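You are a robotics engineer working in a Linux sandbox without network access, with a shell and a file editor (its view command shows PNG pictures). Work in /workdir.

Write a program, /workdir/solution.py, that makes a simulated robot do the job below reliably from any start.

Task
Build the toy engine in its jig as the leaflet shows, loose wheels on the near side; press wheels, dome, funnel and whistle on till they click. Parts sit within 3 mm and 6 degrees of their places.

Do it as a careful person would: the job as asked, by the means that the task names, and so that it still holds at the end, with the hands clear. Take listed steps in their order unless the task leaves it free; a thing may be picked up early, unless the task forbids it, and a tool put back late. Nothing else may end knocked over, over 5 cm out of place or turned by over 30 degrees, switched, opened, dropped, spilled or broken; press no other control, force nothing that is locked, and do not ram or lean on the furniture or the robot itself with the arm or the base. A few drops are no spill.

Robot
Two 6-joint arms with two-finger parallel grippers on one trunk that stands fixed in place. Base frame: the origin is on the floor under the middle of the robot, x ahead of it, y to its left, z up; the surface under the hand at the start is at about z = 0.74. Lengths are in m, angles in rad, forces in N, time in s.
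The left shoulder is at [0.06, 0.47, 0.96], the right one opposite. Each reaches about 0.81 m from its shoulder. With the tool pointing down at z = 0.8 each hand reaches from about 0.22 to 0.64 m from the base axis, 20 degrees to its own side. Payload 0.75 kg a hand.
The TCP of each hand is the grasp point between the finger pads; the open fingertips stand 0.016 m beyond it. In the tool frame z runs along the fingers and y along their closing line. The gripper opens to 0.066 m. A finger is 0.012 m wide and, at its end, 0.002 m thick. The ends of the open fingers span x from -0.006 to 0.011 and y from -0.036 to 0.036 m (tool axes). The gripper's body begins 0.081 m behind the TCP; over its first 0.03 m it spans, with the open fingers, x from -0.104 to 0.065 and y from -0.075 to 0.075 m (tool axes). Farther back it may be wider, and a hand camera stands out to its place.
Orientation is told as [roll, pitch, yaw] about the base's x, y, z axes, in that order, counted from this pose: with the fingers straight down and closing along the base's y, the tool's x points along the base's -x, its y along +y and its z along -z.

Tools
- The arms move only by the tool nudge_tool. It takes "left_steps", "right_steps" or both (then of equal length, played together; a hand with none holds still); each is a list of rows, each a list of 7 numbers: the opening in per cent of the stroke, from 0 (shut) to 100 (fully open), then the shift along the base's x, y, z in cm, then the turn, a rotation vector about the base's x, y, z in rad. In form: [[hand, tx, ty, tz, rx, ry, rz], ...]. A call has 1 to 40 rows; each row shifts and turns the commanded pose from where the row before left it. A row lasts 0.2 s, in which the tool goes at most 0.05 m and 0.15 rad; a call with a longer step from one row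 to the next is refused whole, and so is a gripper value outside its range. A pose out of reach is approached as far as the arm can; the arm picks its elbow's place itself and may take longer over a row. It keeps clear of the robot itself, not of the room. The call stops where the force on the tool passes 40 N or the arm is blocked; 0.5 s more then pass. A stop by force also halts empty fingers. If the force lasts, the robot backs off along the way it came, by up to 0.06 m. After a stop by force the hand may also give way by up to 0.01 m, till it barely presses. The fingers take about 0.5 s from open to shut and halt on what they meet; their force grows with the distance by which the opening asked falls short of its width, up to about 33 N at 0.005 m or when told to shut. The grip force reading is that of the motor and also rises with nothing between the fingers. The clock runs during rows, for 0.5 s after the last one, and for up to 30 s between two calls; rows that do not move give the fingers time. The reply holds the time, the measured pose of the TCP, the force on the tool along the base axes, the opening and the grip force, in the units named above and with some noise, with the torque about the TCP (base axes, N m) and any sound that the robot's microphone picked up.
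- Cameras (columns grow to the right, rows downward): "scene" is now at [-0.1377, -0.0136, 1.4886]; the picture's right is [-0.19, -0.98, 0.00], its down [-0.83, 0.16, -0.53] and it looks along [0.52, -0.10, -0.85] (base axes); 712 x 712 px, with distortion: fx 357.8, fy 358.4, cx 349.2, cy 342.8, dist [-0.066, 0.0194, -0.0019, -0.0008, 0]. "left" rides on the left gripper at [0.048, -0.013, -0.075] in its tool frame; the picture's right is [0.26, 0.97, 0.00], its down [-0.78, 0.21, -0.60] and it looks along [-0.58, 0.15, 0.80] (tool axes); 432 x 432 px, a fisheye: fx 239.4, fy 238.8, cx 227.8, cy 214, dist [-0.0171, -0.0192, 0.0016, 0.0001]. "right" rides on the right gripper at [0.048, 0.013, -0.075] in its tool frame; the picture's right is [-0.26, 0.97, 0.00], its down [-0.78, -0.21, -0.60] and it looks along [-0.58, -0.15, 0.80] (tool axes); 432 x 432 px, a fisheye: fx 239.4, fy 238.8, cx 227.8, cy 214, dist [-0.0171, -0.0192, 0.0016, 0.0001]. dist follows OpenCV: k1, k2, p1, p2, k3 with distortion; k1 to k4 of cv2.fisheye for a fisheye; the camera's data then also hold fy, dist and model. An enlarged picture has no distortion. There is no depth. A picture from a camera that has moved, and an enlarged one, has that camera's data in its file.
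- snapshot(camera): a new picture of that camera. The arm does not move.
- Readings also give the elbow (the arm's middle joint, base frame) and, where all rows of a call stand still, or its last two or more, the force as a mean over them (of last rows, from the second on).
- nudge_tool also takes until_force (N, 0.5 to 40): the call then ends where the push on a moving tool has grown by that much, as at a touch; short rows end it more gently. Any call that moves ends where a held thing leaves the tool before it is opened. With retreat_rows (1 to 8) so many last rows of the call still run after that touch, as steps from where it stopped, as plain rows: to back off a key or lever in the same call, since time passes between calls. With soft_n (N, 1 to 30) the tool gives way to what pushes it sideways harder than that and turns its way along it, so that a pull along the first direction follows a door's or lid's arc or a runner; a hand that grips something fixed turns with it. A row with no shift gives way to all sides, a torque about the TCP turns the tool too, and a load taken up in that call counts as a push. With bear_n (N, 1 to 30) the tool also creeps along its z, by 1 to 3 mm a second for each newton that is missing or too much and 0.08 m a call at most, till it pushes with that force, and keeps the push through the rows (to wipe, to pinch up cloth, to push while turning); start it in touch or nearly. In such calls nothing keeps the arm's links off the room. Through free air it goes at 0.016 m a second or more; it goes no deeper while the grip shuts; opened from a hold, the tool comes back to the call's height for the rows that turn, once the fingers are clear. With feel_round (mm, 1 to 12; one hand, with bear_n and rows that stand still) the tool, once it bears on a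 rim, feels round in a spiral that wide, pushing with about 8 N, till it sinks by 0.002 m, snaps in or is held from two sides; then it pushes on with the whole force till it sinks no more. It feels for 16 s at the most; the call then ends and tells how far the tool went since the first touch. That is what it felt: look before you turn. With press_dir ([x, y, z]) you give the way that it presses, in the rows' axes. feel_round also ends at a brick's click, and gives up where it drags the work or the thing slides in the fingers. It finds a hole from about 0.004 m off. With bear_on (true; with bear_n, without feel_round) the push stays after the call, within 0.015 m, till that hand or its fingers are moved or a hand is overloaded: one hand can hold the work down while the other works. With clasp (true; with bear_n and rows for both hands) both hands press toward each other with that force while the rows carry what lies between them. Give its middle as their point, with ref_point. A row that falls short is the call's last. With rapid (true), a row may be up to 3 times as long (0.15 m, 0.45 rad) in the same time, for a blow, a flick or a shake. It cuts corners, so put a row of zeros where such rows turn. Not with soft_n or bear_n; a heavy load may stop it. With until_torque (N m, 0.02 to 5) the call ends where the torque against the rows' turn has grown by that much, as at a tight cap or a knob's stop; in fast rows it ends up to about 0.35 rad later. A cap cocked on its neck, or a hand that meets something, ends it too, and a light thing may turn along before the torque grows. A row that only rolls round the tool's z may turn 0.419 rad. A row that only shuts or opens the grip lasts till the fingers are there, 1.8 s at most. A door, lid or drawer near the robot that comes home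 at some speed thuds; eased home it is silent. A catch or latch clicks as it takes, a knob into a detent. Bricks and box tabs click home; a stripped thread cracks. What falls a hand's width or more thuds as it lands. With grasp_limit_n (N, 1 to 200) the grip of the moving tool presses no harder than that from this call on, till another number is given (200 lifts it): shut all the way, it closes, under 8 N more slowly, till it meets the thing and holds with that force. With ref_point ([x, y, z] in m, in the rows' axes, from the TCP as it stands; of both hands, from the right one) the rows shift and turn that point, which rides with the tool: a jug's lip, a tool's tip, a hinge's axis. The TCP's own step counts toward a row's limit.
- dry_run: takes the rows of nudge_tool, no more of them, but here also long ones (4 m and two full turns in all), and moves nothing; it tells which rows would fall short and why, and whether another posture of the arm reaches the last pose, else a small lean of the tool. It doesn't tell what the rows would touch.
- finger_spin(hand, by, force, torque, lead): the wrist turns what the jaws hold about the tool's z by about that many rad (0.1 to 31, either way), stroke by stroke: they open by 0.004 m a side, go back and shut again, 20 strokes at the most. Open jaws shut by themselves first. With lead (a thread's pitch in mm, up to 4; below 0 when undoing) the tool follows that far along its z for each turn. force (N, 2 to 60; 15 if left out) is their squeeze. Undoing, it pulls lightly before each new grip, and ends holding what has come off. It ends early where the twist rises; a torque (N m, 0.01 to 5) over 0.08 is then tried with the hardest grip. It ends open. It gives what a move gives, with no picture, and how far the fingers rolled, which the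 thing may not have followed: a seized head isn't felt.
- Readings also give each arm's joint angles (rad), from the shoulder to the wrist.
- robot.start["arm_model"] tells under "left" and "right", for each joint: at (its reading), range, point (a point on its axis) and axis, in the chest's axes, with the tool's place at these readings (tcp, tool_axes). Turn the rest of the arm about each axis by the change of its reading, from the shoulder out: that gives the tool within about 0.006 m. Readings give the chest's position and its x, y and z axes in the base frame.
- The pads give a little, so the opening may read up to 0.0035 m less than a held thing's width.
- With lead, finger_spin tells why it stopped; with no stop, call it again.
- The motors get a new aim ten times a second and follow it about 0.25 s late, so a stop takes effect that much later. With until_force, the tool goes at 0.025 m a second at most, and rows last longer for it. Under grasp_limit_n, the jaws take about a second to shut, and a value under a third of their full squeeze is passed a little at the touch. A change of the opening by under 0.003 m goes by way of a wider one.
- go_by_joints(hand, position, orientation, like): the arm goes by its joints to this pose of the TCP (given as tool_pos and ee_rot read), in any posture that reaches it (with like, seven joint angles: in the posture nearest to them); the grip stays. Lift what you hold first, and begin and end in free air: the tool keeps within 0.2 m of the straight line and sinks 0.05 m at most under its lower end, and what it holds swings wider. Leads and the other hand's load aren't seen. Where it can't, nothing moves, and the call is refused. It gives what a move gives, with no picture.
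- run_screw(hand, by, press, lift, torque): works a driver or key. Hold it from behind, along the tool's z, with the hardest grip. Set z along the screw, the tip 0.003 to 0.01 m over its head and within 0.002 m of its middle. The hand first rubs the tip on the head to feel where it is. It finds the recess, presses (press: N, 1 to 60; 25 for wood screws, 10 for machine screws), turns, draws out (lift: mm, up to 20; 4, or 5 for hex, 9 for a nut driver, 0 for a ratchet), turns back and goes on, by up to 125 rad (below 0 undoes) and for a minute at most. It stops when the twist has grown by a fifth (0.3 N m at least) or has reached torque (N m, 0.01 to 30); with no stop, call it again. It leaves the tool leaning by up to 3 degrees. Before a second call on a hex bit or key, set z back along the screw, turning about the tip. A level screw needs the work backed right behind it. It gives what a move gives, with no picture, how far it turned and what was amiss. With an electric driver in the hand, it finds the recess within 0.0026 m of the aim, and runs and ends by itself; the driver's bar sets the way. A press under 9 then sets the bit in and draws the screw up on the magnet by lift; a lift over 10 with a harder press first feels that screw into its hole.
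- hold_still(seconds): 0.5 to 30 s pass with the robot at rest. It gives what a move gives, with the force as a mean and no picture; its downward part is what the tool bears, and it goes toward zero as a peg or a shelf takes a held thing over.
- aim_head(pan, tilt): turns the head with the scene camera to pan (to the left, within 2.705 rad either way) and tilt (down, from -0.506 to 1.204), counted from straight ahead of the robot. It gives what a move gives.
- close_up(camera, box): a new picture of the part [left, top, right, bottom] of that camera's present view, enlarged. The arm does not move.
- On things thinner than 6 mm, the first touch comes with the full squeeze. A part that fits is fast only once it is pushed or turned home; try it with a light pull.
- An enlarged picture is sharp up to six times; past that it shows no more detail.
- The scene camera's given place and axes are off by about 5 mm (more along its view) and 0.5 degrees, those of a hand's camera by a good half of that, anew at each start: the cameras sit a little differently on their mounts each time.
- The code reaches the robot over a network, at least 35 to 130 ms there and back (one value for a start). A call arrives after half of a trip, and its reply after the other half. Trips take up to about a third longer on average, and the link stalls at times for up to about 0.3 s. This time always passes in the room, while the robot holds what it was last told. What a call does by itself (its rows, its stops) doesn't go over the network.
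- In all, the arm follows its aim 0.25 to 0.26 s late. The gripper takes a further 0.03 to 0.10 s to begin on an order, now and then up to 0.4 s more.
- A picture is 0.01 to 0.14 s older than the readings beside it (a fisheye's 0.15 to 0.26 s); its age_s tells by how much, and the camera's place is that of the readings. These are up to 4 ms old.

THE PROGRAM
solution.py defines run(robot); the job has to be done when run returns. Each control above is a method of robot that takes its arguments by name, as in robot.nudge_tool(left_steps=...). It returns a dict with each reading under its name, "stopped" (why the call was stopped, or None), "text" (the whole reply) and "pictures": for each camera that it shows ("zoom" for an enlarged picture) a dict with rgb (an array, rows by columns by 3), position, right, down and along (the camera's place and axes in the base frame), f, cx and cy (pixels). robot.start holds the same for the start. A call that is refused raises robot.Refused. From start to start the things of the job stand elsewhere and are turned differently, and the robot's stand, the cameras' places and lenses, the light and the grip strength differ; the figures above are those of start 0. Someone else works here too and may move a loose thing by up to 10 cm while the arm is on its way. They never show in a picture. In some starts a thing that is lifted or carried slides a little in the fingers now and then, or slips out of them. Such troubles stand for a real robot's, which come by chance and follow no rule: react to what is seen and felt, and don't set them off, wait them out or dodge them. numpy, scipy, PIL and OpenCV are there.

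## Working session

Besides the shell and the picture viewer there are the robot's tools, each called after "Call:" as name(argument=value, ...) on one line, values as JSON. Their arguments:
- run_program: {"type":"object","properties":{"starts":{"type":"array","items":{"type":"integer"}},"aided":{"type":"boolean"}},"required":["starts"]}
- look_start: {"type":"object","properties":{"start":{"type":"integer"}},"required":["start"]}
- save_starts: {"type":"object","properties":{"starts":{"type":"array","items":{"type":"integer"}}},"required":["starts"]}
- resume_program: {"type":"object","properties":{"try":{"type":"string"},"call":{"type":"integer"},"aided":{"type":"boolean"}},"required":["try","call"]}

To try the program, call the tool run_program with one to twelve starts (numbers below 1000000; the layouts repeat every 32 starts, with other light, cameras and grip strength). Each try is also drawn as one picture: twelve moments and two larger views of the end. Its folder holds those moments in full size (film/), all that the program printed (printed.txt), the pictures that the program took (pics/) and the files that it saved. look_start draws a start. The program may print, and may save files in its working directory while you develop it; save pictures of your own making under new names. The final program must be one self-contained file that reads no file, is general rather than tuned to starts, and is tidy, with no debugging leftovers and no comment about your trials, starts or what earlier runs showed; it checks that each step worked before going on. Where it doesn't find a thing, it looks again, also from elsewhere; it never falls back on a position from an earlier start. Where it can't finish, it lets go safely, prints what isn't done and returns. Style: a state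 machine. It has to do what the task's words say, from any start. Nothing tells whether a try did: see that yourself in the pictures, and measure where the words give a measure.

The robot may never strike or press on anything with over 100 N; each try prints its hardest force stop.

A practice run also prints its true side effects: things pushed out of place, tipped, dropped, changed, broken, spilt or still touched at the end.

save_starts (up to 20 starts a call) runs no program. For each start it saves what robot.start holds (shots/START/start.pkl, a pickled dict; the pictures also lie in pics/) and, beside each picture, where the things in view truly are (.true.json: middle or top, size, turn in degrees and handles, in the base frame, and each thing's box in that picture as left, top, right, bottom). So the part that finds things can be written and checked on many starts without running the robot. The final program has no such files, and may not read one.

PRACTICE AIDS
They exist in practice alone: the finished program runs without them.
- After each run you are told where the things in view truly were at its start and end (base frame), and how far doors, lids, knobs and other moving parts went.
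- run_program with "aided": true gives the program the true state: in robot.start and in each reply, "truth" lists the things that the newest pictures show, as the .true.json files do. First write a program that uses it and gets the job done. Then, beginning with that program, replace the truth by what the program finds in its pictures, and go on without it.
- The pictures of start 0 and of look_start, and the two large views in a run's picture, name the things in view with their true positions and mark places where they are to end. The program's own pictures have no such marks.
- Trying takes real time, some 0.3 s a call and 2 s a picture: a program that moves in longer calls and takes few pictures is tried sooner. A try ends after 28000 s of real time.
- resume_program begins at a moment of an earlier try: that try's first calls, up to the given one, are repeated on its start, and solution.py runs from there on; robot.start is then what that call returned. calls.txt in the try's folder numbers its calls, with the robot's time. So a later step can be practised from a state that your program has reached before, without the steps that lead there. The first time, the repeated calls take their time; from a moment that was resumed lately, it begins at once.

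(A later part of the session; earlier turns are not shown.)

```bash
cd /workdir; cat src/g_plan.py
```

```text
# ----------------------------------------------------------------------------- planning

PARKING = {hand: pose((0.25, side * 0.55, 1.12), DOWN) for hand, side in zip(HANDS, (1, -1))}
LEANS = (0, 12, 24, 30, 36, 45, 54, 63, 78, 90, 102, 117, 126, 135, 145, 160, 180)
BACK = pose(-Z * 0.03)
LIFT = 0.04
FOREARM_CLUSTER = Cluster([Body(Shape().box((-35, 35), (-35, 35), (-300, 0)), np.eye(4))])


def hand_bodies(tool, gap):
    return finger_bodies(tool, gap) + [Body(PALM, tool)]


@functools.cache
def hand_cluster(gap_in_mm):
    return Cluster(hand_bodies(np.eye(4), gap_in_mm * MM))


@functools.cache
def finger_cluster(side):
    return Cluster([Body(FINGERS[side], np.eye(4))])


@functools.cache
def part_cluster(kind):
    return Cluster(kind.bodies(np.eye(4)))


HAND_CORNERS = hand_cluster(50).corners[ConvexHull(hand_cluster(50).corners).vertices]


class Grasp:
    """Where the hand is in a part's frame, how wide it is on the part, and how wide on its way there."""

    def __init__(self, tool, width, opening, lean=0.0, cost=0.0):
        self.tool, self.width, self.opening, self.lean, self.cost = tool, width, opening, lean, cost

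    @property
    def release(self):
        """How wide the hand has to open to let go."""
        return min(self.opening, max(self.width + 4 * MM, self.opening - 7 * MM))

    def slid(self, tool):
        return Grasp(tool, self.width, self.opening, self.lean, self.cost)


class GripGrasp(Grasp):
    """A grip taken with the hand leaning about the closing line, and perhaps askew. It has no opening unless just the pads touch the part."""

    def __init__(self, kind, grip, lean, skew=0.0, roll=0.0):
        askew = about_z(skew) @ rot(np.cross(grip.closing, Z) * roll)
        closing, along = askew @ grip.closing, askew @ rot(grip.closing * lean) @ -Z
        turn = np.c_[np.cross(closing, along), closing, along]
        point = grip.point(lean) + Z * (len(grip.band) - 1) * grip.width / 2 * abs(np.tan(roll))
        self.tool = pose(point - turn @ (PAD_MIDDLE, 0, FINGERTIP - grip.depth), turn)
        self.kind, self.width, self.lean, self.askew = kind, grip.width, lean, np.hypot(skew * (not kind.round), roll)
        self.cost = grip.cost + 3 * self.askew

    def clear(self, gap, back):
        return part_cluster(self.kind).clearance(hand_cluster(round(gap / MM)), self.tool @ pose(-Z * back), 0.01) > 1.4 * MM

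    def touches(self, side):
        finger = shifted(self.tool, Z * 2 * MM) @ pose(Y * side * (self.width / 2 - 3 * MM))
        return part_cluster(self.kind).clearance(finger_cluster(side), finger, 0.01) < 0

    def opening(self):
        if not (all(map(self.touches, FINGERS)) if self.askew else self.clear(self.width + 4 * MM, 0)):
            return None
        return first(gap for gap in np.minimum(self.width + np.array([11, 18, 25]) * MM, FULL_GAP)
                     if all(self.clear(gap - 2 * MM, back) for back in (0, 0.008, 0.018, 0.03)))


@functools.cache
def grasps_of(kind):
    leans = {side * lean for lean in LEANS for side in (1, -1) if lean < (110 if kind.flips else 180)} | {0 if kind.flips else 180}
    rolls = (0, 18 * DEG, -18 * DEG) if kind in (BOILER, SMOKEBOX) else (0,)
    grasps = [GripGrasp(kind, grip, lean * DEG, 0, roll) for grip in kind.grips for lean in sorted(leans) for roll in rolls
              if not roll or grip.closing is Y]
    return [grasp for grasp in grasps if grasp.opening]


@functools.cache
def askew_grasps_of(kind):
    """More grasps, at any lean and not all square to the part's faces: good enough to fetch it from the edge of the reach."""
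    random, count = np.random.default_rng(0), 1500 if kind.round else 6000
    leans = random.choice((1, -1), count) * random.triangular(0, 40, 120, count)
    askew = random.uniform(-1, 1, (count, 2)) * ((9, 5.5) if kind is PLATE else (26, 24)) * (random.random((count, 2)) < 0.75)
    return [GripGrasp(kind, random.choice(kind.grips), *angles) for angles in np.radians(np.c_[leans, askew])]


def strain(q):
    """A cost for postures near the joints' limits or with a stretched elbow; infinite out of reach."""
    room = np.minimum(q - JOINT_RANGE[0], JOINT_RANGE[1] - q) - (0.12, 0.025, 0.2, 0.12, 0.07, 0.12)
    cost = (np.maximum(0, 1 - room / (0.3, 0.12, 0.57, 0.8, 0.38, 0.6)) ** 2) @ (1, 1, 5.2, 1, 1.8, 1)
    return np.where((room > 0).all(-1), cost + 0.05 * np.abs(q[..., 5]), np.inf)


def lean_costs(tools):
    """A cost for a leaning hand; infinite where it lies nearly flat or touches the table."""
    lean = np.arccos(np.clip(-tools[..., 2, 2], -1, 1))
    height = (tools[..., 2, :3] @ HAND_CORNERS.T).min(-1) + tools[..., 2, 3] - TABLE
    return np.where((lean < 72 * DEG) & (height > 1.1 * MM), (lean / 0.8) ** 2, np.inf)


def slant_costs(tools):
    """A cost for a camera that sees what the fingers hold from the side rather than from above."""
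    slant = np.arccos(-tools[..., 2, :3] @ unit(PADS - CAMERA_MOUNTS["left"][:3, 3] * (1, 0, 1)))
    return (np.maximum(0, slant - 40 * DEG) / (18 * DEG)) ** 2


def posture_costs(arm, tools, lift):
    """What poses of the hand cost on a bare table, if it also has to get to where the lift takes it."""
    costs = lean_costs(tools)
    possible = np.isfinite(costs)
    costs[possible] += np.maximum(strain(arm.reach(tools[possible])), 0.5 * strain(arm.reach(pose(lift) @ tools[possible])))
    return costs


class Choice:
    """A pose of a part at which an arm can hold it with a grasp."""

    def __init__(self, cost, arm, grasp, place):
        self.cost, self.arm, self.grasp, self.place = cost, arm, grasp, place
        self.tool = place @ grasp.tool


class Options:
    """The ways to hold a part at one of some poses, by pairs of an arm and a grasp.

    Each pair has a cheap lower bound on its cost; its clearance is only worked out when asked for."""

    def __init__(self, planner, pairs, places, lift, fitting):
        self.planner, self.pairs, self.places, self.lift, self.fitting = planner, pairs, places, lift, fitting
        self.costs = np.array([[grasp.cost / 2] * len(places) for _, grasp in pairs])
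        for arm in planner.arms:
            if own := [k for k, pair in enumerate(pairs) if pair[0] is arm]:
                self.costs[own] += posture_costs(arm, places @ np.array([[pairs[k][1].tool] for k in own]), lift)
        self.bounds, self.choices = self.costs.min(1), {}

    def charge(self, costs):
        self.costs += costs
        self.bounds = self.costs.min(1)

    def sweep(self, choice):
        """The hand's gap and its poses at the part, on its way back, and on its way in from the side."""
        tools = [choice.tool, choice.tool @ BACK] + ([] if self.lift[2] else [shifted(choice.tool, self.lift)])
        return choice.grasp.release if self.fitting else choice.grasp.opening, tools

    def best(self, k):
        if k not in self.choices:
            (arm, grasp), best = self.pairs[k], Choice(np.inf, *self.pairs[k], self.places[0])
            for i in np.argsort(self.costs[k]):
                if self.costs[k, i] >= best.cost or not grasp.opening:
                    break
                choice = Choice(self.costs[k, i], arm, grasp, self.places[i])
                choice.cost += self.planner.crowding(arm, *self.sweep(choice))
                best = min(best, choice, key=lambda option: option.cost)
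            self.choices[k] = best
        return self.choices[k]

    def ranked(self, count, extra=0.0):
        """The best few choices, each with its cost plus the extra one of its pair."""
        found, extra = [], np.broadcast_to(extra, self.bounds.shape)
        for k in np.argsort(self.bounds + extra):
            if self.bounds[k] + extra[k] >= (found[count - 1][0] if len(found) >= count else np.inf):
                break
            if np.isfinite(self.best(k).cost):
                found = sorted(found + [(self.best(k).cost + extra[k], k)])
        return [self.best(k) for _, k in found[:count]]

    def least(self):
        return min([choice.cost for choice in self.ranked(1)], default=np.inf)

    def takes(self, kind, rest):
        """The best few choices with which the part could be set down in a rest."""
        tools = pose(Z * TABLE) @ rest @ kind.symmetries @ np.array([[grasp.tool] for _, grasp in self.pairs])
        return self.ranked(10, lean_costs(tools).min(1))


class Plan:
    """A part is to be picked and then fitted for a step, or used to rake another one out by a stroke, or else set down."""

    def __init__(self, cost, thing, pick, put, step=None):
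        self.cost, self.thing, self.pick, self.put, self.step = cost, thing, pick, put, step
        self.raked, self.stroke = None, None


def cheapest(options):
    return min((option for option in options if option and np.isfinite(option.cost)), key=lambda option: option.cost, default=None)


class Planner:
    """Chooses grasps, places and ways among some bodies that stand on the table."""

    def __init__(self, world, arms, bodies):
        self.world, self.arms, self.obstacles = world, arms, Cluster(bodies)

    def clearance(self, arm, cluster, q, limit):
        """How far the hand and the forearm keep from things, and how high the hand's lowest point is."""
        tool = arm.calibration.tool(arm.hand, q)
        forearm = pose(tool[:3, 3] - tool[:3, 2] * HAND_LENGTH, about_z(q[0]) @ about_y(q[1] + q[2]))
        room = self.obstacles.clearance(cluster, tool, limit)
        if forearm[2, 3] < TABLE + 0.3:
            room = min(room, self.obstacles.clearance(FOREARM_CLUSTER, forearm, limit))
        return room, (cluster.corners @ tool[2, :3]).min() + tool[2, 3] - TABLE

    def crowding(self, arm, gap, tools):
        """What it costs that things come near the hand in these poses; infinite if they touch."""
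        room = 0.01
        for q in arm.reach(np.array(tools)):
            room = self.clearance(arm, hand_cluster(round(gap / MM)), q, room)[0] if np.isfinite(q).all() else 0
            if room < 0.8 * MM:
                return np.inf
        return 3 * (1 - room / 0.01) ** 3

    def picks(self, kind, place, pairs=None):
        return Options(self, pairs or list(itertools.product(self.arms, grasps_of(kind))), place @ kind.symmetries, Z * LIFT, False)

    def fetches(self, thing):
        """The picks for setting a part down elsewhere: square ones, and askew ones if those are hard."""
        picks = self.picks(thing.kind, thing.pose)
        if picks.least() <= 4.5:
            return picks
        askew = self.picks(thing.kind, thing.pose, list(itertools.product(self.arms, askew_grasps_of(thing.kind))))
        return self.picks(thing.kind, thing.pose, picks.pairs + [(choice.arm, choice.grasp) for choice in askew.ranked(8)])

    def fits(self, step, pairs=None):
        pairs = pairs or list(itertools.product(self.arms, grasps_of(step.kind)))
        places = pose(Z * step.short) @ self.world.jig @ step.place @ step.kind.symmetries
        options = Options(self, pairs, places, step.entry * (step.catches[0] + 0.012 - step.short), True)
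        if step.kind is WHEEL:
            options.charge([[0 if 20 * DEG < grasp.lean < 40 * DEG else np.inf] for _, grasp in pairs])
        elif step.kind is not AXLE:
            options.charge(slant_costs(places @ np.array([[grasp.tool] for _, grasp in pairs])))
        return options

    def spots(self, kind, rest):
        """Poses at which a part can be set down clear of everything else, and what their crowding costs."""
        grid = self.world.jig[:3, 3] + np.mgrid[-0.22:0.2:0.02, -0.45:0.46:0.025, 0:1].reshape(3, -1).T
        radius = np.linalg.norm(apply(rest, kind.corners)[:, :2], axis=1).max()
        room = np.min([self.obstacles.distances(grid + Z * height) for height in (0.004, 0.11)], axis=0) - radius
        turns = [pose(rotation=rot(Z * yaw)) @ rest for yaw in np.arange(12) * np.pi / 6]
        turns = turns[:1] if kind.round and abs(rest[2, 2]) > 0.99 else turns
        free = np.flatnonzero((room > (-0.07 if kind is PLATE else 0.018)) & (grid[:, 0] > 0.25))
        free = free[::len(free) * len(turns) // 2500 + 1]
        return (np.array([pose(grid[k]) @ turn for k in free for turn in turns]).reshape(-1, 4, 4),
                np.repeat(2 * (1 - room[free].clip(0, 0.07) / 0.07) ** 2, len(turns)))

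    def relay(self, thing, takes, onward, rest):
        """A plan that sets the part down in a rest with one of the takes, where one of the onward choices gets at it."""
        kind, legs = thing.kind, [takes] + ([onward] if onward else [])
        spots, crowding = self.spots(kind, rest)
        if not takes or not len(spots):
            return None
        places = spots[:, None] @ kind.symmetries
        bounds = [np.array([end.cost + posture_costs(end.arm, places @ end.grasp.tool, Z * LIFT).min(1) for end in leg]) for leg in legs]
        totals, best = crowding + sum(bound.min(0) for bound in bounds), None
        roomy = (k for k in np.argsort(totals) if np.isfinite(totals[k]) and self.room(kind, spots[k]) > 0.014)
        for k in itertools.islice(roomy, 50):
            if best and totals[k] > best.cost - 0.1:
                break
            ways = [cheapest(Plan(leg[i].cost + at.cost, thing, leg[i], at) for i in np.argsort(bound[:, k])[:2]
                             for at in self.picks(kind, spots[k], [(leg[i].arm, leg[i].grasp)]).ranked(1))
                    for leg, bound in zip(legs, bounds)]
            if all(ways):
                best = cheapest([best, Plan(crowding[k] + sum(way.cost for way in ways), thing, ways[0].pick, ways[0].put)])
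        return best

    def direct(self, thing, puts, step=None):
        """The best plan that puts the part in place with the grasp that picks it."""
        picks, best = self.picks(thing.kind, thing.pose, puts.pairs), None
        for k in np.argsort(picks.bounds + puts.bounds):
            if picks.bounds[k] + puts.bounds[k] >= (best.cost if best else np.inf):
                break
            if np.isfinite(picks.best(k).cost):
                best = cheapest([best, Plan(picks.best(k).cost + puts.best(k).cost, thing, picks.best(k), puts.best(k), step)])
        return best

    def room(self, kind, place):
        """How far a part at a pose keeps from things."""
        return self.obstacles.clearance(part_cluster(kind), place, 0.02)

    def strokes(self, thing):
        """Straight pushes that bring a part to where it can be picked, with their costs, the best first."""
        strokes, margin = [], min(4 * MM, self.room(thing.kind, thing.pose) - 0.5 * MM)
        for heading in np.arange(32) * np.pi / 16:
            way, shorter = self.world.jig[:3, :3] @ about_z(heading) @ X, np.inf
            for length in np.arange(0.03, 0.28, 0.025):
                moved = shifted(thing.pose, way * length)
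                if shorter < 1.5 or self.room(thing.kind, moved) < margin:
                    break
                fetch = self.picks(thing.kind, moved).least()
                strokes.append((0.7 * fetch + 0.3 * min(shorter, 8) + 10 * length, way * length))
                shorter = fetch
        return sorted((stroke for stroke in strokes if stroke[0] < 10), key=lambda stroke: stroke[0])

    def rakes(self, thing, stroke):
        """The ways to hold the footplate aslant, with its lower end just above the table, so that it can push a part along a stroke."""
        way, part, places, costs = unit(stroke), Cluster(thing.bodies), [], []
        line, bulk = pose(np.r_[thing.middle[:2], TABLE + 4 * MM], np.c_[way, np.cross(Z, way), Z]), ConvexHull(thing.kind.corners).volume
        for dip in np.radians((8, 25, 45, 70, 90, 110)):
            tilted = pose(rotation=about_y(dip))
            lowest = min(apply(tilted, PLATE.corners), key=lambda corner: corner[2])
            starts = (line @ shifted(tilted, (-lowest[0] - back, 0, -lowest[2])) for back in np.arange(0.012, 0.2, 0.003))
            start = next(start for start in starts if part.clearance(part_cluster(PLATE), start, 0.02) > 0.01)
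            for aside in sorted(np.arange(-36, 37, 6) * MM, key=abs):
                place = shifted(start, line[:3, 1] * aside)
                if (room := min(self.room(PLATE, shifted(place, stroke * share)) for share in (0, 0.33, 0.67, 1))) > 2.5 * MM:
                    places += list(place @ PLATE.symmetries)
                    costs += [(aside / 0.015) ** 2 + (np.sin(dip) * bulk / 8e-5) ** 2 + (4 * MM / room) ** 2] * len(PLATE.symmetries)
                    if room > 8 * MM:
                        break
        if not places:
            return None
        pairs = [(arm, grasp) for arm in self.arms for grasp in grasps_of(PLATE) if abs(grasp.lean) < 60 * DEG]
        options = Options(self, pairs, np.array(places), stroke, True)
        options.charge(costs)
        return options

    def detour(self, thing, puts):
        """The best plan that sets the part down on the way to its place, upright if one move can do that."""
        kind, picks, onward = thing.kind, self.fetches(thing), puts.ranked(6)
        rests = kind.rests[:1] + [rest for rest in kind.rests[1:] if not thing.upright and abs(rest[2, 2] - thing.pose[2, 2]) > 0.5]
        for targets, rest in itertools.product((onward, []), rests) if onward else ():
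            if relay := self.relay(thing, picks.takes(kind, rest), targets, rest):
                relay.cost += 2 + 3 * thing.relays + (0 if targets else 20)
                return relay
        return None

    def pinches(self, step):
        """The best way to pinch a wheelset: one fingertip on top of the far wheel, the other at the near hub."""
        choices = []
        for arm, lean, side in itertools.product(self.arms, np.arange(-35, 36, 5) * DEG, (1, -1)):
            turn = rot(X * lean) @ rot(-Y * 19.5 * DEG) @ rot(Z * side * np.pi / 2) @ DOWN
            tip = np.array([PAD_MIDDLE, np.sign(turn[0, 1]) * FULL_GAP / 2, FINGERTIP])
            tread = self.world.jig @ pose((0.025, step.y, AXLE_HEIGHT * MM), rot(X * lean)) @ pose(Z * 0.022)
            tool = pose(tread[:3, 3] - self.world.jig[:3, :3] @ turn @ tip, self.world.jig[:3, :3] @ turn)
            cost = posture_costs(arm, tool[None], tread[:3, 2] * 0.03)[0] + (lean / 0.6) ** 2
            if np.isfinite(cost):
                cost += self.crowding(arm, FULL_GAP, [tool, shifted(tool, tread[:3, 2] * 0.025)])
                choices.append(Choice(cost, arm, Grasp(inv(tread) @ tool, FULL_GAP, FULL_GAP), tread))
        return cheapest(choices)

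    def pokes(self, thing, hub, radius, stroke):
        """The best pose in which the shut fingers end a stroke against a part, with their tips at a radius above a hub."""
        part, options, best = Cluster(thing.bodies), [], None
        for arm, lean, tilt, quarter in itertools.product(self.arms, np.arange(-36, 37, 12) * DEG, np.arange(0, 37, 12) * DEG, range(4)):
            leaning = self.world.jig[:3, :3] @ rot(X * lean)
            turn = leaning @ rot(-Y * tilt) @ rot(Z * quarter * np.pi / 2) @ DOWN
            tool = pose(hub + leaning[:, 2] * radius - turn @ PADS, turn)
            options.append((posture_costs(arm, tool[None], Z * 0.03)[0], arm, tool))
        for cost, arm, tool in sorted(options, key=lambda option: option[0]):
            if cost >= (best.cost if best else np.inf):
                break
            backs = (back for back in np.arange(0, 0.012, 0.5 * MM)
                     if part.clearance(hand_cluster(0), shifted(tool, -unit(stroke) * back), 0.01) > 0)
            if (back := next(backs, None)) is not None:
                end = shifted(tool, -unit(stroke) * back)
                cost += (back / 0.005) ** 2 + self.crowding(arm, 0, [end, shifted(end, -stroke), shifted(end, Z * 0.03 - stroke)])
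                best = cheapest([best, Choice(cost, arm, Grasp(np.eye(4), 0, 0), end)])
        return best

    def raised(self, arm, cluster, q, level):
        """The posture in which the hand's lowest point is up at a level, drawn in as far as the reach needs."""
        tool = arm.calibration.tool(arm.hand, q)
        lift = Z * max(0, level - self.clearance(arm, cluster, q, 0)[1])
        inward = unit((SHOULDERS[arm.hand] - tool[:3, 3] + tool[:3, 2] * HAND_LENGTH) * (1, 1, 0))
        options = arm.reach(np.array([shifted(tool, lift + inward * pull) for pull in np.arange(0, 0.25, 0.01)]))
        return next((option for option in options if option[2] > min(q[2], 0.55)), q + (0, -2 * lift[2], 0, 0, 0, 0))

    def route(self, arm, cluster, goal, margin):
        """Postures that lead the hand up, over everything in between, and down to the goal."""
        def shortfall(start, end, least):
            count = int(norm((end - start) * (5, 5, 4, 2, 2, 1)) / 0.12) + 2
            rooms = [self.clearance(arm, cluster, q, least) for q in np.linspace(start, end, count)]
            return least - min(min(room, height + 0.01) for room, height in rooms) - 2 * MM

        routes, narrow = [], [self.clearance(arm, cluster, q, margin)[0] for q in (arm.q, goal)]
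        for level in (0.085, 0.13, 0.18, 0.23, 0.29):
            knots = [arm.q] + [self.raised(arm, cluster, q, level) for q in (arm.q, goal)] + [goal]
            routes.append((sum(max(0, shortfall(*leg)) for leg in zip(knots, knots[1:], (narrow[0], margin, narrow[1]))), knots[1:]))
            if routes[-1][0] == 0:
                break
        return min(routes, key=lambda route: route[0])[1]


def plan_step(world, arms, step):
    """The next thing to do for a step: fit a part, bring one into reach, or clear away what is in the way."""
    room = [body for back in (0, 0.02) for body in step.kind.bodies(world.jig @ shifted(step.place, step.entry * back))]
    blockers = in_the_way(world, [], room)
    if any(thing.kind is not step.kind for thing in blockers) or len(blockers) > 1:
        return plan_clearing(world, arms, [], room) or first(plan_raking(world, arms, thing) for thing in blockers)
    planners = {thing: Planner(world, arms, world.bodies(thing)) for thing in blockers or world.loose_things() if thing.kind is step.kind}
    best = cheapest(planner.direct(thing, planner.fits(step), step) for thing, planner in planners.items())
    for thing, planner in planners.items():
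        if not best or best.cost > planner.picks(thing.kind, thing.pose).least() + planner.fits(step).least() + 3:
            best = cheapest([best, planner.detour(thing, planner.fits(step))])
    bare = Planner(world, arms, world.fixtures() + world.engine())
    for thing, planner in planners.items():
        for options in (lambda among: among.fits(step), lambda among: among.fetches(thing))[:1 if best else 2]:
            free = options(bare)
            if options(planner).least() > free.least() + 2.5:
                gap, tools = free.sweep(free.ranked(1)[0])
                if plan := plan_clearing(world, arms, [thing], [body for tool in tools for body in hand_bodies(tool, gap)]):
                    return plan
    return best or first(plan_raking(world, arms, thing) for thing in planners if bare.fetches(thing).least() > 8)


def in_the_way(world, spared, sweep):
    """The loose parts that some bodies would touch."""
    cluster = Cluster(sweep)
    return [thing for thing in world.loose_things() if thing not in spared
            and cluster.clearance(part_cluster(thing.kind), thing.pose, 0.01) < 4 * MM]


def plan_clearing(world, arms, spared, sweep):
    """A plan that takes a loose part out of the way of some bodies."""
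    shadow = [Body(body.shape, shifted(body.pose, -Z * drop)) for body in sweep for drop in (0, 0.04)]
    return first(plan_removal(world, arms, thing, shadow) for thing in in_the_way(world, spared, sweep) if thing.relays < 3)


def plan_removal(world, arms, thing, shunned=()):
    """A plan that sets a part down where it is in nobody's way and can be picked when its turn comes."""
    picks, step = Planner(world, arms, world.bodies(thing)).fetches(thing), last_step(thing.kind)
    onward = Planner(world, arms, world.fixtures() + world.engine_before(step)).fits(step).ranked(6)
    apron = [Body(APRON, world.jig)] if any(map(world.lacks, STEPS[:6])) else []
    later = Planner(world, arms, world.bodies(thing) + world.engine_before(step) + apron + list(shunned))
    return first(later.relay(thing, picks.takes(thing.kind, rest), targets, rest) for rest in thing.kind.rests for targets in (onward, []))


def plan_unloading(world, arms, thing, take):
    """A plan that sets down a held part: so that it stands if that can be done, or else just as it hangs."""
    planner, hanging = Planner(world, arms, world.bodies(thing)), thing.kind.resting(thing.pose)
    rests = thing.kind.rests + [shifted(hanging, Z * height) for height in (0, 0.008, 0.02)]
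    return first(planner.relay(thing, [take], [], rest) for rest in rests)


def plan_raking(world, arms, thing):
    """The next thing to do so that the footplate pushes a part out of where no hand gets at it."""
    plate = first(other for other in world.loose_things() if other.kind is PLATE and other is not thing)
    if not plate or thing.relays > 3:
        return None
    bare, planner = Planner(world, arms, world.fixtures() + world.engine()), Planner(world, arms, world.bodies(plate))
    among, plans = Planner(world, arms, [body for body in world.bodies(thing) if body.shape not in PLATE.pieces[0]]), []
    for cost, stroke in bare.strokes(thing)[:30]:
        if plans and cost > min(plan.cost for plan in plans) - 1:
            break
        shares = np.linspace(0, 1, 6)
        path = [body for share in shares for body in thing.kind.bodies(shifted(thing.pose, stroke * share))]
        blockers = in_the_way(world, [thing], path)
        rakes = (bare if blockers else among).rakes(thing, stroke) or bare.rakes(thing, stroke)
        if rakes and np.isfinite(rakes.least()):
            put = rakes.ranked(1)[0]
            path += [body for share in shares for body in hand_bodies(shifted(put.tool, stroke * share), FULL_GAP)
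                     + PLATE.bodies(shifted(put.place, stroke * share))]
            blockers = set(blockers + in_the_way(world, [thing, plate], path))
            plan = plan_clearing(world, arms, [thing], path) if blockers else planner.direct(plate, rakes)
            if plan and not blockers:
                plan.raked, plan.stroke = thing, stroke
            if plan := plan or not blockers and planner.detour(plate, rakes):
                plan.cost += cost + (0 if plan.raked else put.cost + 2 * len(blockers))
                plans.append(plan)
    return cheapest(plans)


def plan_ahead(world, arms):
    """A plan that fetches a part from where the growing engine would shut it in, while the footplate is still at hand."""
    now = Planner(world, arms, world.fixtures() + world.engine())
    for thing in world.loose_things():
        if thing.relays < 4:
            later = Planner(world, arms, world.fixtures() + world.engine_before(last_step(thing.kind))).picks(thing.kind, thing.pose).least()
            if later > 2 and later > min(now.picks(thing.kind, thing.pose).least() + 2, 8):
                plan = plan_removal(world, arms, thing) if later > 8 or not thing.relays else None
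                if plan := plan or later > 8 and plan_raking(world, arms, thing):
                    return plan
    return None
```

```bash
cd /workdir; cat src/c_parts.py; cat dev/dbg.py
```

```text
# ----------------------------------------------------------------------------- the engine's parts

TABLE = 0.74
SLOTS = (52, 0, -52)
AXLE_HEIGHT = 33


def jig_shape():
    """The jig with the chassis in it. The engine runs along y, with the tall peg at the plus end."""
    outline = [(-119, 22), (119, 22), (119, 38), (102, 38), (102, 58)]
    for y in SLOTS:
        outline += [(y + 8, 58), (y + 8, 39), (y + 5.5, 39), (y + 5.5, 28),
                    (y - 5.5, 28), (y - 5.5, 39), (y - 8, 39), (y - 8, 58)]
    shape = Shape().prism(outline + [(-102, 58), (-102, 38), (-119, 38)], (-20, 20), solid=False)
    shape.slab((-20, 20), (-119, 119), (0, 22)).box((-20, 20), (-119, 119), (22, 28))
    for lower, upper in (((-119, -57.5), (-102, -60)), ((-46.5, -5.5), (-44, -8)),
                         ((5.5, 46.5), (8, 44)), ((57.5, 119), (60, 102))):
        shape.box((-20, 20), lower, (27, 38)).box((-20, 20), upper, (37, 58))
    for y, top in ((78, 154), (26, 97.6), (-26, 122.2), (-78, 122.2)):
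        shape.lathe([(5, 57), (5, top - 2.2), (3.5, top)], (0, y))
    for end in (1, -1):
        shape.lathe([(3.9, 37), (3.9, 51), (2.6, 53)], (0, end * 110.5))
        shape.slab((-30.1, 30.1), sorted((end * 120, end * 150)), (0, 31)).mark(circle(2.9, 31.3, (0, end * 135.3)), Z)
        for side in (1, -1):
            shape.slab(sorted((side * 21, side * 30.1)), sorted((end * 95, end * 119)), (0, 31))
    return shape


def drum_shape(length, holes):
    """A lying cylinder, flat at the top and the bottom."""
    angles = np.linspace(-1, 1, 9) * np.arcsin(22 / 25)
    side = 25 * np.c_[np.cos(angles), np.sin(angles)]
    return Shape().prism(np.r_[side, -side] + (0, 22), (-length / 2, length / 2)).holes(5.5, holes, 0, 44)


def cab_shape():
    shape = Shape().slab((-26, 26), (-26, 26), (0, 66), corner=2).holes(5.5, [(0, 0)], 0, 66)
    window = circle(11.2, 26, (0, 46.5))[:, [2, 0, 1]]
    for quarter in range(4):
        turn = rot(Z * quarter * np.pi / 2)
        shape.mark(window @ turn.T, turn @ X)
    return shape


def wheel_shape():
    return Shape().lathe([(20, 0), (22, 2), (22, 10), (20, 12)])


WHEEL_FACE = Shape().holes(9.5, [(0, 0)], 0, 12).holes(5.2, [(0, 0)], 0, 12)


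class Grip:
    """Where the pads can close on a part, in mm: on a point that the fingertips pass by depth.

    A band of two heights in place of the point's z lets the fingertips go down to the band's far end."""

    def __init__(self, point, closing, width, depth, cost=0.0):
        self.across, self.band = np.array(point[:2]) * MM, np.atleast_1d(point[2]) * MM
        self.closing, self.width, self.depth, self.cost = closing, width * MM, depth * MM, cost

    def point(self, lean):
        below = self.depth * abs(np.cos(lean)) + 5.5 * MM * abs(np.sin(lean))
        if len(self.band) == 1 or abs(np.cos(lean)) < 0.3:
            return np.r_[self.across, self.band.mean()]
        return np.r_[self.across, self.band[0] + below if np.cos(lean) > 0 else self.band[1] - below]


class Kind:
    """A kind of part, as it stands upright on the origin.

    turns: in how many turns about z it looks the same (0 for round parts); flips: whether also upside down.
    sides: the directions that can point down once it has fallen over; props: more of them if it leans on something."""

    def __init__(self, name, pieces, turns, flips, grips, sides, props=()):
        self.name, self.pieces, self.round, self.flips, self.grips = name, pieces, turns == 0, flips, grips
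        self.colour = pieces[0][1]
        self.corners = np.concatenate([corners for shape, _ in pieces for corners in shape.corners])
        self.height = self.corners[:, 2].max()
        self.middle = Z * self.height / 2
        self.turns = turns or 24
        self.symmetries = np.array([pose(rotation=rot(Z * 2 * np.pi * k / self.turns)) for k in range(self.turns)])
        if flips:
            self.symmetries = np.r_[self.symmetries, self.symmetries @ pose(Z * self.height, rot(X * np.pi))]
        self.lies = [self.resting(pose(rotation=rot(turn_between(unit(side + 1e-6 * X), -Z)))) for side in (-Z, *sides, *props)]
        self.rests = self.lies[:1 + len(sides)]

    def resting(self, place):
        """The same turn, with the middle above the origin and the lowest point on it."""
        return shifted(place, -np.r_[apply(place, self.middle)[:2], apply(place, self.corners)[:, 2].min()])

    def bodies(self, place):
        return [Body(shape, place, colour) for shape, colour in self.pieces]


AXLE = Kind("axle", [(wheel_shape(), "red"),
                     (Shape().lathe([(5, 11), (5, 54), (4, 54.01), (4, 65), (3, 66)], pieces=[(0, 1), (2, 4)]), "wood")],
            0, False, [Grip((0, 0, 65), Y, 8, 4), Grip((0, 0, 40), Y, 10, 5)], [X + 0.32 * Z], [X - 0.3 * Z, X - Z, X - 2.5 * Z])
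WHEEL = Kind("wheel", [(wheel_shape().holes(9.5, [(0, 0)], 0, 12).holes(5, [(0, 0)], 0, 12), "red")],
             0, False, [Grip((0, 0, (2.5, 9.5)), Y, 44, 4)], [X], [X - 0.6 * Z, X - 2.5 * Z])
KEEPER = Kind("keeper", [(Shape().slab((-7.4, 7.4), (-19.8, 19.8), (0, 18.8), corner=0.6, bevel=0.6), "walnut")], 2, True,
              [Grip((0, 0, (11, 19)), Y, 39.6, 2), Grip((0, 0, 10), Y, 39.6, 3), Grip((0, 0, 10), X, 14.8, 3)]
              + [Grip((0, y, (11, 19)), X, 14.8, 2, abs(y) / 40) for y in (0, 12, -12)], [X, Y])
BEAM = Kind("buffer beam", [(Shape().slab((-8, 8), (-29, 29), (0, 19.6), corner=1.5).holes(4.4, [(0, 0)], 0, 19.6), "yellow")], 2, True,
            [Grip((0, 0, 10), Y, 58, 3)] + [Grip((0, y, 10), X, 16, 2, abs(y) / 25) for y in (0, 26, -26)], [X, Y])
PLATE = Kind("footplate", [(Shape().slab((-120, 120), (-29, 29), (0, 10), corner=3)
                            .holes(5.5, [(x, 0) for x in (-78, -26, 26, 78)], 0, 10), "walnut")], 2, True,
             [Grip((x, 0, (2, 8)), Y, 58, 3, (x / 40) ** 2) for x in (0, 20, -20, 40, -40, 65, -65, 95, -95)], [Y])
BOILER = Kind("boiler", [(drum_shape(102, [(-26, 0), (26, 0)]), "green")], 2, True,
              [Grip((x, 0, 22), Y, 50, 8, (x / 45) ** 2) for x in (0, 20, -20, 38, -38)], [X, Y])
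SMOKEBOX = Kind("smokebox", [(drum_shape(52, [(0, 0)]), "black")], 2, True, [Grip((0, 0, 22), Y, 50, 8), Grip((0, 0, 26), X, 52, 3)], [X, Y])
CAB = Kind("cab", [(cab_shape(), "blue")], 4, False, [Grip((0, 0, z), Y, 52, 3) for z in (33, 52)], [X, Z])
ROOF = Kind("roof", [(Shape().lathe([(29, 0), (29, 6), (12, 10)]).holes(5.5, [(0, 0)], 0, 10), "white")],
            0, False, [Grip((0, 0, (1.6, 7)), Y, 58, 3)], [X, Z])
WHISTLE = Kind("whistle", [(Shape().lathe([(9.8, 0), (9.8, 13), (5, 15), (5, 19), (7.5, 21), (7.5, 22), (3, 27)],
                                          pieces=[(0, 2), (3, 6)]), "red")],
               0, False, [Grip((0, 0, (2.5, 12)), Y, 19.6, 4)], [X])
DOME = Kind("dome", [(Shape().lathe([(14, 0), (14, 12), (13.2, 15.5), (11.6, 18.7), (9.2, 21.4), (5, 23.4), (1, 24)]), "yellow")],
            0, False, [Grip((0, 0, (2.5, 13)), Y, 28, 4)], [X, Z])
FUNNEL = Kind("funnel", [(Shape().lathe([(11.5, 0), (11.2, 11), (10, 24), (16.8, 38), (16.8, 42)], pieces=[(0, 2), (2, 4)]), "black")],
              0, False, [Grip((0, 0, 39), Y, 33.6, 5), Grip((0, 0, (3, 14)), Y, 23, 4)], [X - 0.14 * Z, Z])
CAPS = (DOME, FUNNEL, WHISTLE)


class Step:
    """One part's place in the jig's frame, in mm, with its turn in quarters.

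    catches: how far from that place it meets a peg or a rim on its way in. It keeps aside
    by so much on that way, and it is let go short of its place."""

    def __init__(self, kind, position, turn, catches, aside=0 * X, short=0):
        self.kind, self.place, self.aside = kind, pose(np.array(position) * MM, rot(turn * np.pi / 2)), aside * MM
        self.catches, self.short, self.entry = np.array(catches) * MM, short * MM, -X if kind is WHEEL else Z
        self.y = self.place[1, 3]

    def __str__(self):
        return f"the {self.kind.name} at {self.y / MM:+.0f} mm"


STEPS = ([Step(AXLE, (32, y, AXLE_HEIGHT), -Y, [47, 11], aside=2.5 * X) for y in SLOTS]
         + [Step(WHEEL, (-22, y, AXLE_HEIGHT), -Y, [12]) for y in sorted(SLOTS, key=abs)]
         + [Step(KEEPER, (0, y, 39), Z, [19], short=9.5) for y in SLOTS]
         + [Step(BEAM, (0, y, 38), Z, [20, 15], aside=0.8 * np.sign(y) * Y) for y in (110.5, -110.5)]
         + [Step(PLATE, (0, 0, 58), Z, [96, 64.2, 39.6]), Step(BOILER, (0, 0, 68), Z, [54.2, 29.6]),
            Step(SMOKEBOX, (0, -78, 68), Z, [54.2, 44]), Step(CAB, (0, 78, 68), Z, [86, 44]), Step(ROOF, (0, 78, 134), Z, [20]),
            Step(DOME, (0, -26, 112), Z, [10.2]), Step(FUNNEL, (0, -78, 112), Z, [10.2]), Step(WHISTLE, (0, 78, 144), Z, [10])])


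def last_step(kind):
    return [step for step in STEPS if step.kind is kind][-1]


JIG = jig_shape()
LEAFLET = Shape().loft([np.array([(lean, -210, z), (back, -210, z), (back, 210, z), (lean, 210, z)])
                        for lean, back, z in ((0, 170, 0), (160, 170, 255))])
APRON = Shape().box((-160, 60), (-110, 110), (0, 30))
STAND = Shape().box((-400, 185), (-700, 700), (740, 840))


# ----------------------------------------------------------------------------- the hand's shape

FULL_GAP = 0.066
PAD_MIDDLE, FINGERTIP = 3.4 * MM, 15.5 * MM
PADS = np.array([PAD_MIDDLE, 0, FINGERTIP])


def finger_shape(side):
    """One finger, with the end of its pad at y = 0. The pads lean together toward the tips."""
    levels = [(-74, -22, 18, 8, 31), (-50, -27, 29, 6.5, 30), (-30, -18.7, 17.4, 4.84, 22.2), (15.5, -1.6, 8.5, 0, 1.45)]
    rings = [np.array([(x0, side * y0, z), (x1, side * y0, z), (x1, side * y1, z), (x0, side * y1, z)])[::side]
             for z, x0, x1, y0, y1 in levels]
    shape = Shape().loft(rings[2:])
    shape.keep_edges(shape.ends[:, :, 2].max(1) > 0)
    return shape.solid(rings[1:3]).solid(rings[:2])


def palm_shape():
    """The rail, the two camera housings and the wrist."""
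    shape = Shape().box((-24, 22), (-75, 75), (-103, -73)).box((20, 66), (-25, 25), (-94, -72))
    shape.solid([(x, y, z) for y in (-23, 23) for x, z in ((-20, -100), (-63, -112), (-103, -95), (-113, -118), (-74, -138), (-20, -138))])
    return shape.box((-24, 24), (-34, 34), (-230, -100))


FINGERS = {side: finger_shape(side) for side in (1, -1)}
PALM = palm_shape()


def finger_bodies(tool, gap):
    return [Body(shape, tool @ pose(Y * side * gap / 2), "black", margin=0.9 * MM) for side, shape in FINGERS.items()]



import pickle,time,sys,traceback,os,io
from PIL import Image
np.set_printoptions(precision=2,suppress=True,linewidth=200)
_out=open('o.txt','w'); _n=[0]; _J=[None]; _calls=[0]; _t0=time.time()
def P(*a): print('%4.0f'%(_J[0].link.readings.get('clock',0) if _J[0] else 0),*a,file=_out,flush=True)
def mm(v): return np.round(np.asarray(v)*1e3,1)
_vi=View.__init__
def _view(self,p): _vi(self,p); self.rgb=np.asarray(p['rgb']); self.picture=p; _n[0]+=1; self.number=_n[0]
View.__init__=_view
_mi=Match.__init__; _last=[None]; _all=[]
def _match(self,views,bodies,hiders,pivot,spread,plain=False):
    _mi(self,views,bodies,hiders,pivot,spread,plain); v=views[0]; _last[0]=self; _all.append(self.score)
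    if v.fingers or bodies[0].colour!='white' and len(views)==1 and spread.shape[1] in (3,5) and abs(spread[2]).max()>0:
        o=Outline(v,bodies,hiders,self.motion); v.drawn=getattr(v,'drawn',[])+[(v.project(apply(self.motion,o.points)),o.rim,self.score)]
        s=648/v.rgb.shape[1]; im=cv2.resize(v.rgb,None,fx=s,fy=s,interpolation=cv2.INTER_CUBIC)
        for k,(uv,rim,sc) in enumerate(v.drawn[-4:]):
            col=[(0,255,0),(255,0,255),(0,255,255),(255,255,0)][k%4]
            for u,w in uv: cv2.circle(im,(int(((u+.5)*s-.5)*16),int(((w+.5)*s-.5)*16)),11,col,-1,cv2.LINE_AA,4)
            cv2.putText(im,'%.2f'%sc,(5,60+20*k),0,.6,col,2)
        Image.fromarray(im).save('v%03d.jpg'%v.number,quality=85)
Match.__init__=_match
def wrapm(cls,name,after):
    f=getattr(cls,name)
    def g(self,*a,**k):
        pre=after.__defaults__[0](self,*a,**k) if after.__defaults__ else None
        r=f(self,*a,**k); after(self,r,a,k,*([pre] if after.__defaults__ else [])); return r
    setattr(cls,name,g)
def sc(): m=_last[0]; return 'v%d %.2f/%d'%(m.views[0].number,m.score,m.count)
wrapm(Eyes,'sight_engine',lambda s,r,a,k: P('  engine',sc(),'none' if r is None else mm(apply(r,s.world.jig[:3,3]+Z*.07)-s.world.jig[:3,3]-Z*.07)))
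wrapm(Eyes,'locate',lambda s,r,a,k,pre=lambda s,v,t,*a,**k:t.pose: P('  locate',a[1].kind.name,sc(),bool(r),mm(difference(a[1].pose,pre))))
wrapm(Eyes,'sight_held',lambda s,r,a,k,pre=lambda s,v,l:(l.taken,len(_all)): P('  held v%d'%a[0].number,' '.join('%.2f'%m for m in _all[pre[1]:]),'n',_last[0].count,r,'SLID' if a[1].taken is not pre[0] else '',mm(difference(inv(a[1].hold),inv(pre[0]))),'gap',mm(a[1].arm.gap)))
wrapm(Eyes,'sight_axle',lambda s,r,a,k: P('  axle',sc(),bool(r),'tip',mm(apply(inv(s.world.jig)@a[1].pose,Z*.066)),'tilt %.1f'%np.degrees(np.arcsin(a[1].pose[2,2]))))
wrapm(Eyes,'sight_through_wheel',lambda s,r,a,k: P('  bore',sc(),r,'tip in wheel',mm(apply(inv(a[0].place)@a[1].pose,Z*.066)),'in jig',mm(apply(inv(s.world.jig)@a[1].pose,Z*.066))))
wrapm(Eyes,'search',lambda s,r,a,k: P('  search v%d'%a[0].number,[(t.kind.name,mm(t.middle).round()) for t in r]))
wrapm(Eyes,'survey',lambda s,r,a,k: (P('  survey missing',[x.name for x in s.world.missing()],'fallen',[(t.kind.name,mm(t.middle).round()) for t in s.world.loose_things() if not t.upright]),
   os.path.exists('world.pkl') or pickle.dump((s.world.jig,s.world.leaflet,[(t.kind.name,t.pose) for t in s.world.things]),open('world.pkl','wb'))))
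wrapm(Arm,'advance',lambda s,r,a,k,pre=lambda *a,**k:_calls[0]: _calls[0]>pre and P('  adv',r,'n',_calls[0]-pre,'end',mm(a[3]),'miss',mm(s.miss(a[0],a[1])),'lag',mm(s.tool[:3,3]-s.calibration.tool(s.hand,s.goal)[:3,3])))
wrapm(Arm,'settle',lambda s,r,a,k,pre=lambda *a,**k:_calls[0]: P('  settle n',_calls[0]-pre,mm(s.miss(a[0],a[2]))))
wrapm(Arm,'bear',lambda s,r,a,k,pre=lambda s,f,p:apply(s.tool,p): norm(a[0])>0 and P('  bear',a[0],'moved',mm(apply(s.tool,a[1])-pre),'F',s.link.readings[s.hand+'_force']))
wrapm(Arm,'set_gap',lambda s,r,a,k: P('  gap',mm(a[0]),'->',mm(s.gap)))
_lc=Link.call
def _call(self,control,**a):
    try: r=_lc(self,control,**a)
    finally: _calls[0]+=1
    if KEEP:
        rec=dict(r,pictures={c:dict(p,rgb=cv2.imencode('.png',np.asarray(p['rgb']))[1]) for c,p in (r.get('pictures') or {}).items()}); rec.pop('arm_model',0)
        with open('replies.pkl','ab') as f: pickle.dump((_calls[0],control,rec),f)
    extra=[l for l in r['text'].splitlines() if not l.startswith(('clock','left_','right_','chest','head','left joints allow','right joints allow'))]
    if control not in ('snapshot','close_up') and extra: P('  #%d'%_calls[0],control,' | '.join(extra)[:260])
    return r
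Link.call=_call
_shared={}
def _refs():
    d={('kind',k.name):k for k in {s.kind for s in STEPS}}; d.update({('step',i):s for i,s in enumerate(STEPS)}); return d
class _Pk(pickle.Pickler):
    def persistent_id(s,o):
        if o is s.robot: return 'robot'
        if isinstance(o,Kind): return ('kind',o.name)
        if isinstance(o,Step): return ('step',STEPS.index(o))
        if isinstance(o,type) and globals().get(o.__name__) is o and o.__module__==Job.__module__: return ('class',o.__name__)
def save(job,state):
    keep={k:job.link.readings.pop(k) for k in ('pictures','truth','arm_model') if k in job.link.readings}
    with open('s%04d.pkl'%_calls[0],'wb') as f: p=_Pk(f); p.robot=job.link.robot; p.dump((job,state,_calls[0],_n[0]))
    job.link.readings.update(keep)
def restore(robot,path):
    u=type('U',(pickle.Unpickler,),dict(persistent_load=lambda s,k: robot if k=='robot' else globals()[k[1]] if k[0]=='class' else _refs()[tuple(k)]))(open(path,'rb'))
    job,state,_calls[0],_n[0]=u.load(); job.link.readings.update(robot.start); _J[0]=job; return job,state
def lean(c): return round(np.degrees(np.arccos(-c.tool[2,2])))
def true(job,name='',near=None):
    t=job.link.readings.get('truth',[]); t=t.get('things',[]) if isinstance(t,dict) else t
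    return [(x['name'][-8:],x['centre'],x.get('tilt'),x.get('yaw')) for x in t if name in x['name'] and (near is None or norm(np.array(x['centre'])-near)<.05)]
_base=[0]; STOP=[lambda job,name:False]; HALT=[False]
class Halt(Exception): pass
def _state(name):
    f=getattr(Job,name)
    def g(self):
        _J[0]=self
        if name in ('choose','fit','press','recover','pick'): save(self,name)
        if STOP[0](self,name) or HALT[0] and name=='recover' and sum(self.setbacks.values())>=_base[0]+HALT[0]: raise Halt()
        P(name.upper(),'call',_calls[0],'real %.0f'%(time.time()-_t0)) if name!='choose' else 0
        t=time.time()
        try: r=f(self)
        except Trouble as e: P('TROUBLE',e); raise
        if name=='choose' and r==self.pick:
            p=self.plan; P(f'PLAN s{_calls[0]} [{self.world.next_step}] {p.thing.kind.name} at {mm(p.thing.middle[:2]).round()} {p.pick.arm.hand} lean {lean(p.pick)}>{lean(p.put)} w {mm(p.pick.grasp.width)} cost {p.pick.cost:.1f}+{p.put.cost:.1f}','FIT' if p.step else 'RAKE' if p.raked else f'to {mm(p.put.place[:2,3]).round()}','%.0fs'%(time.time()-t))
        return r
    setattr(Job,name,g)
for _s in [k for k,v in vars(Job).items() if callable(v) and v.__code__.co_argcount==1 and k not in('unpressed','unfinished')]: _state(_s)
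RESUME=[None]
def run(robot):
    try:
        if RESUME[0]: job,state=restore(robot,RESUME[0]); state=getattr(job,state); _base[0]=sum(job.setbacks.values())
        else: job=Job(robot); state=job.start
        job.run(state)
    except Halt: P('HALT')
    except Exception: P(traceback.format_exc()); print('CRASH')
    P('END calls',_calls[0],'views',_n[0],'real %.0f'%(time.time()-_t0),'cpu %.0f'%time.process_time())
TRACE=[False]
def _tr(s,r,a,k):
    if TRACE[0] and k:
        J=inv(_J[0].world.jig); t=s.tool; g=s.calibration.tool(s.hand,s.goal); am=s.calibration.tool(s.hand,s.aim+sag_and_friction(s.hand,s.goal)[0])
        print('      f%d'%_calls[0],'pads',mm(apply(J@t,PADS)),'lag',mm(apply(t,PADS)-apply(g,PADS)),'dq',mm(s.q-s.goal).round(),'sides',s.sides.astype(int),'F',s.link.readings[s.hand+'_force'],'gap',mm(s.gap),file=_out,flush=True)
wrapm(Arm,'follow',_tr)
wrapm(Hands,'poke',lambda s,r,a,k: P('  poke',a[0].step,s.out.hand,round(np.degrees(np.arccos(-s.out.tool[2,2]))),None if r is None else mm(r)))
wrapm(Eyes,'review',lambda s,r,a,k: P('  review: unsecured',[str(t.step) for t in s.world.unsecured()]))
```

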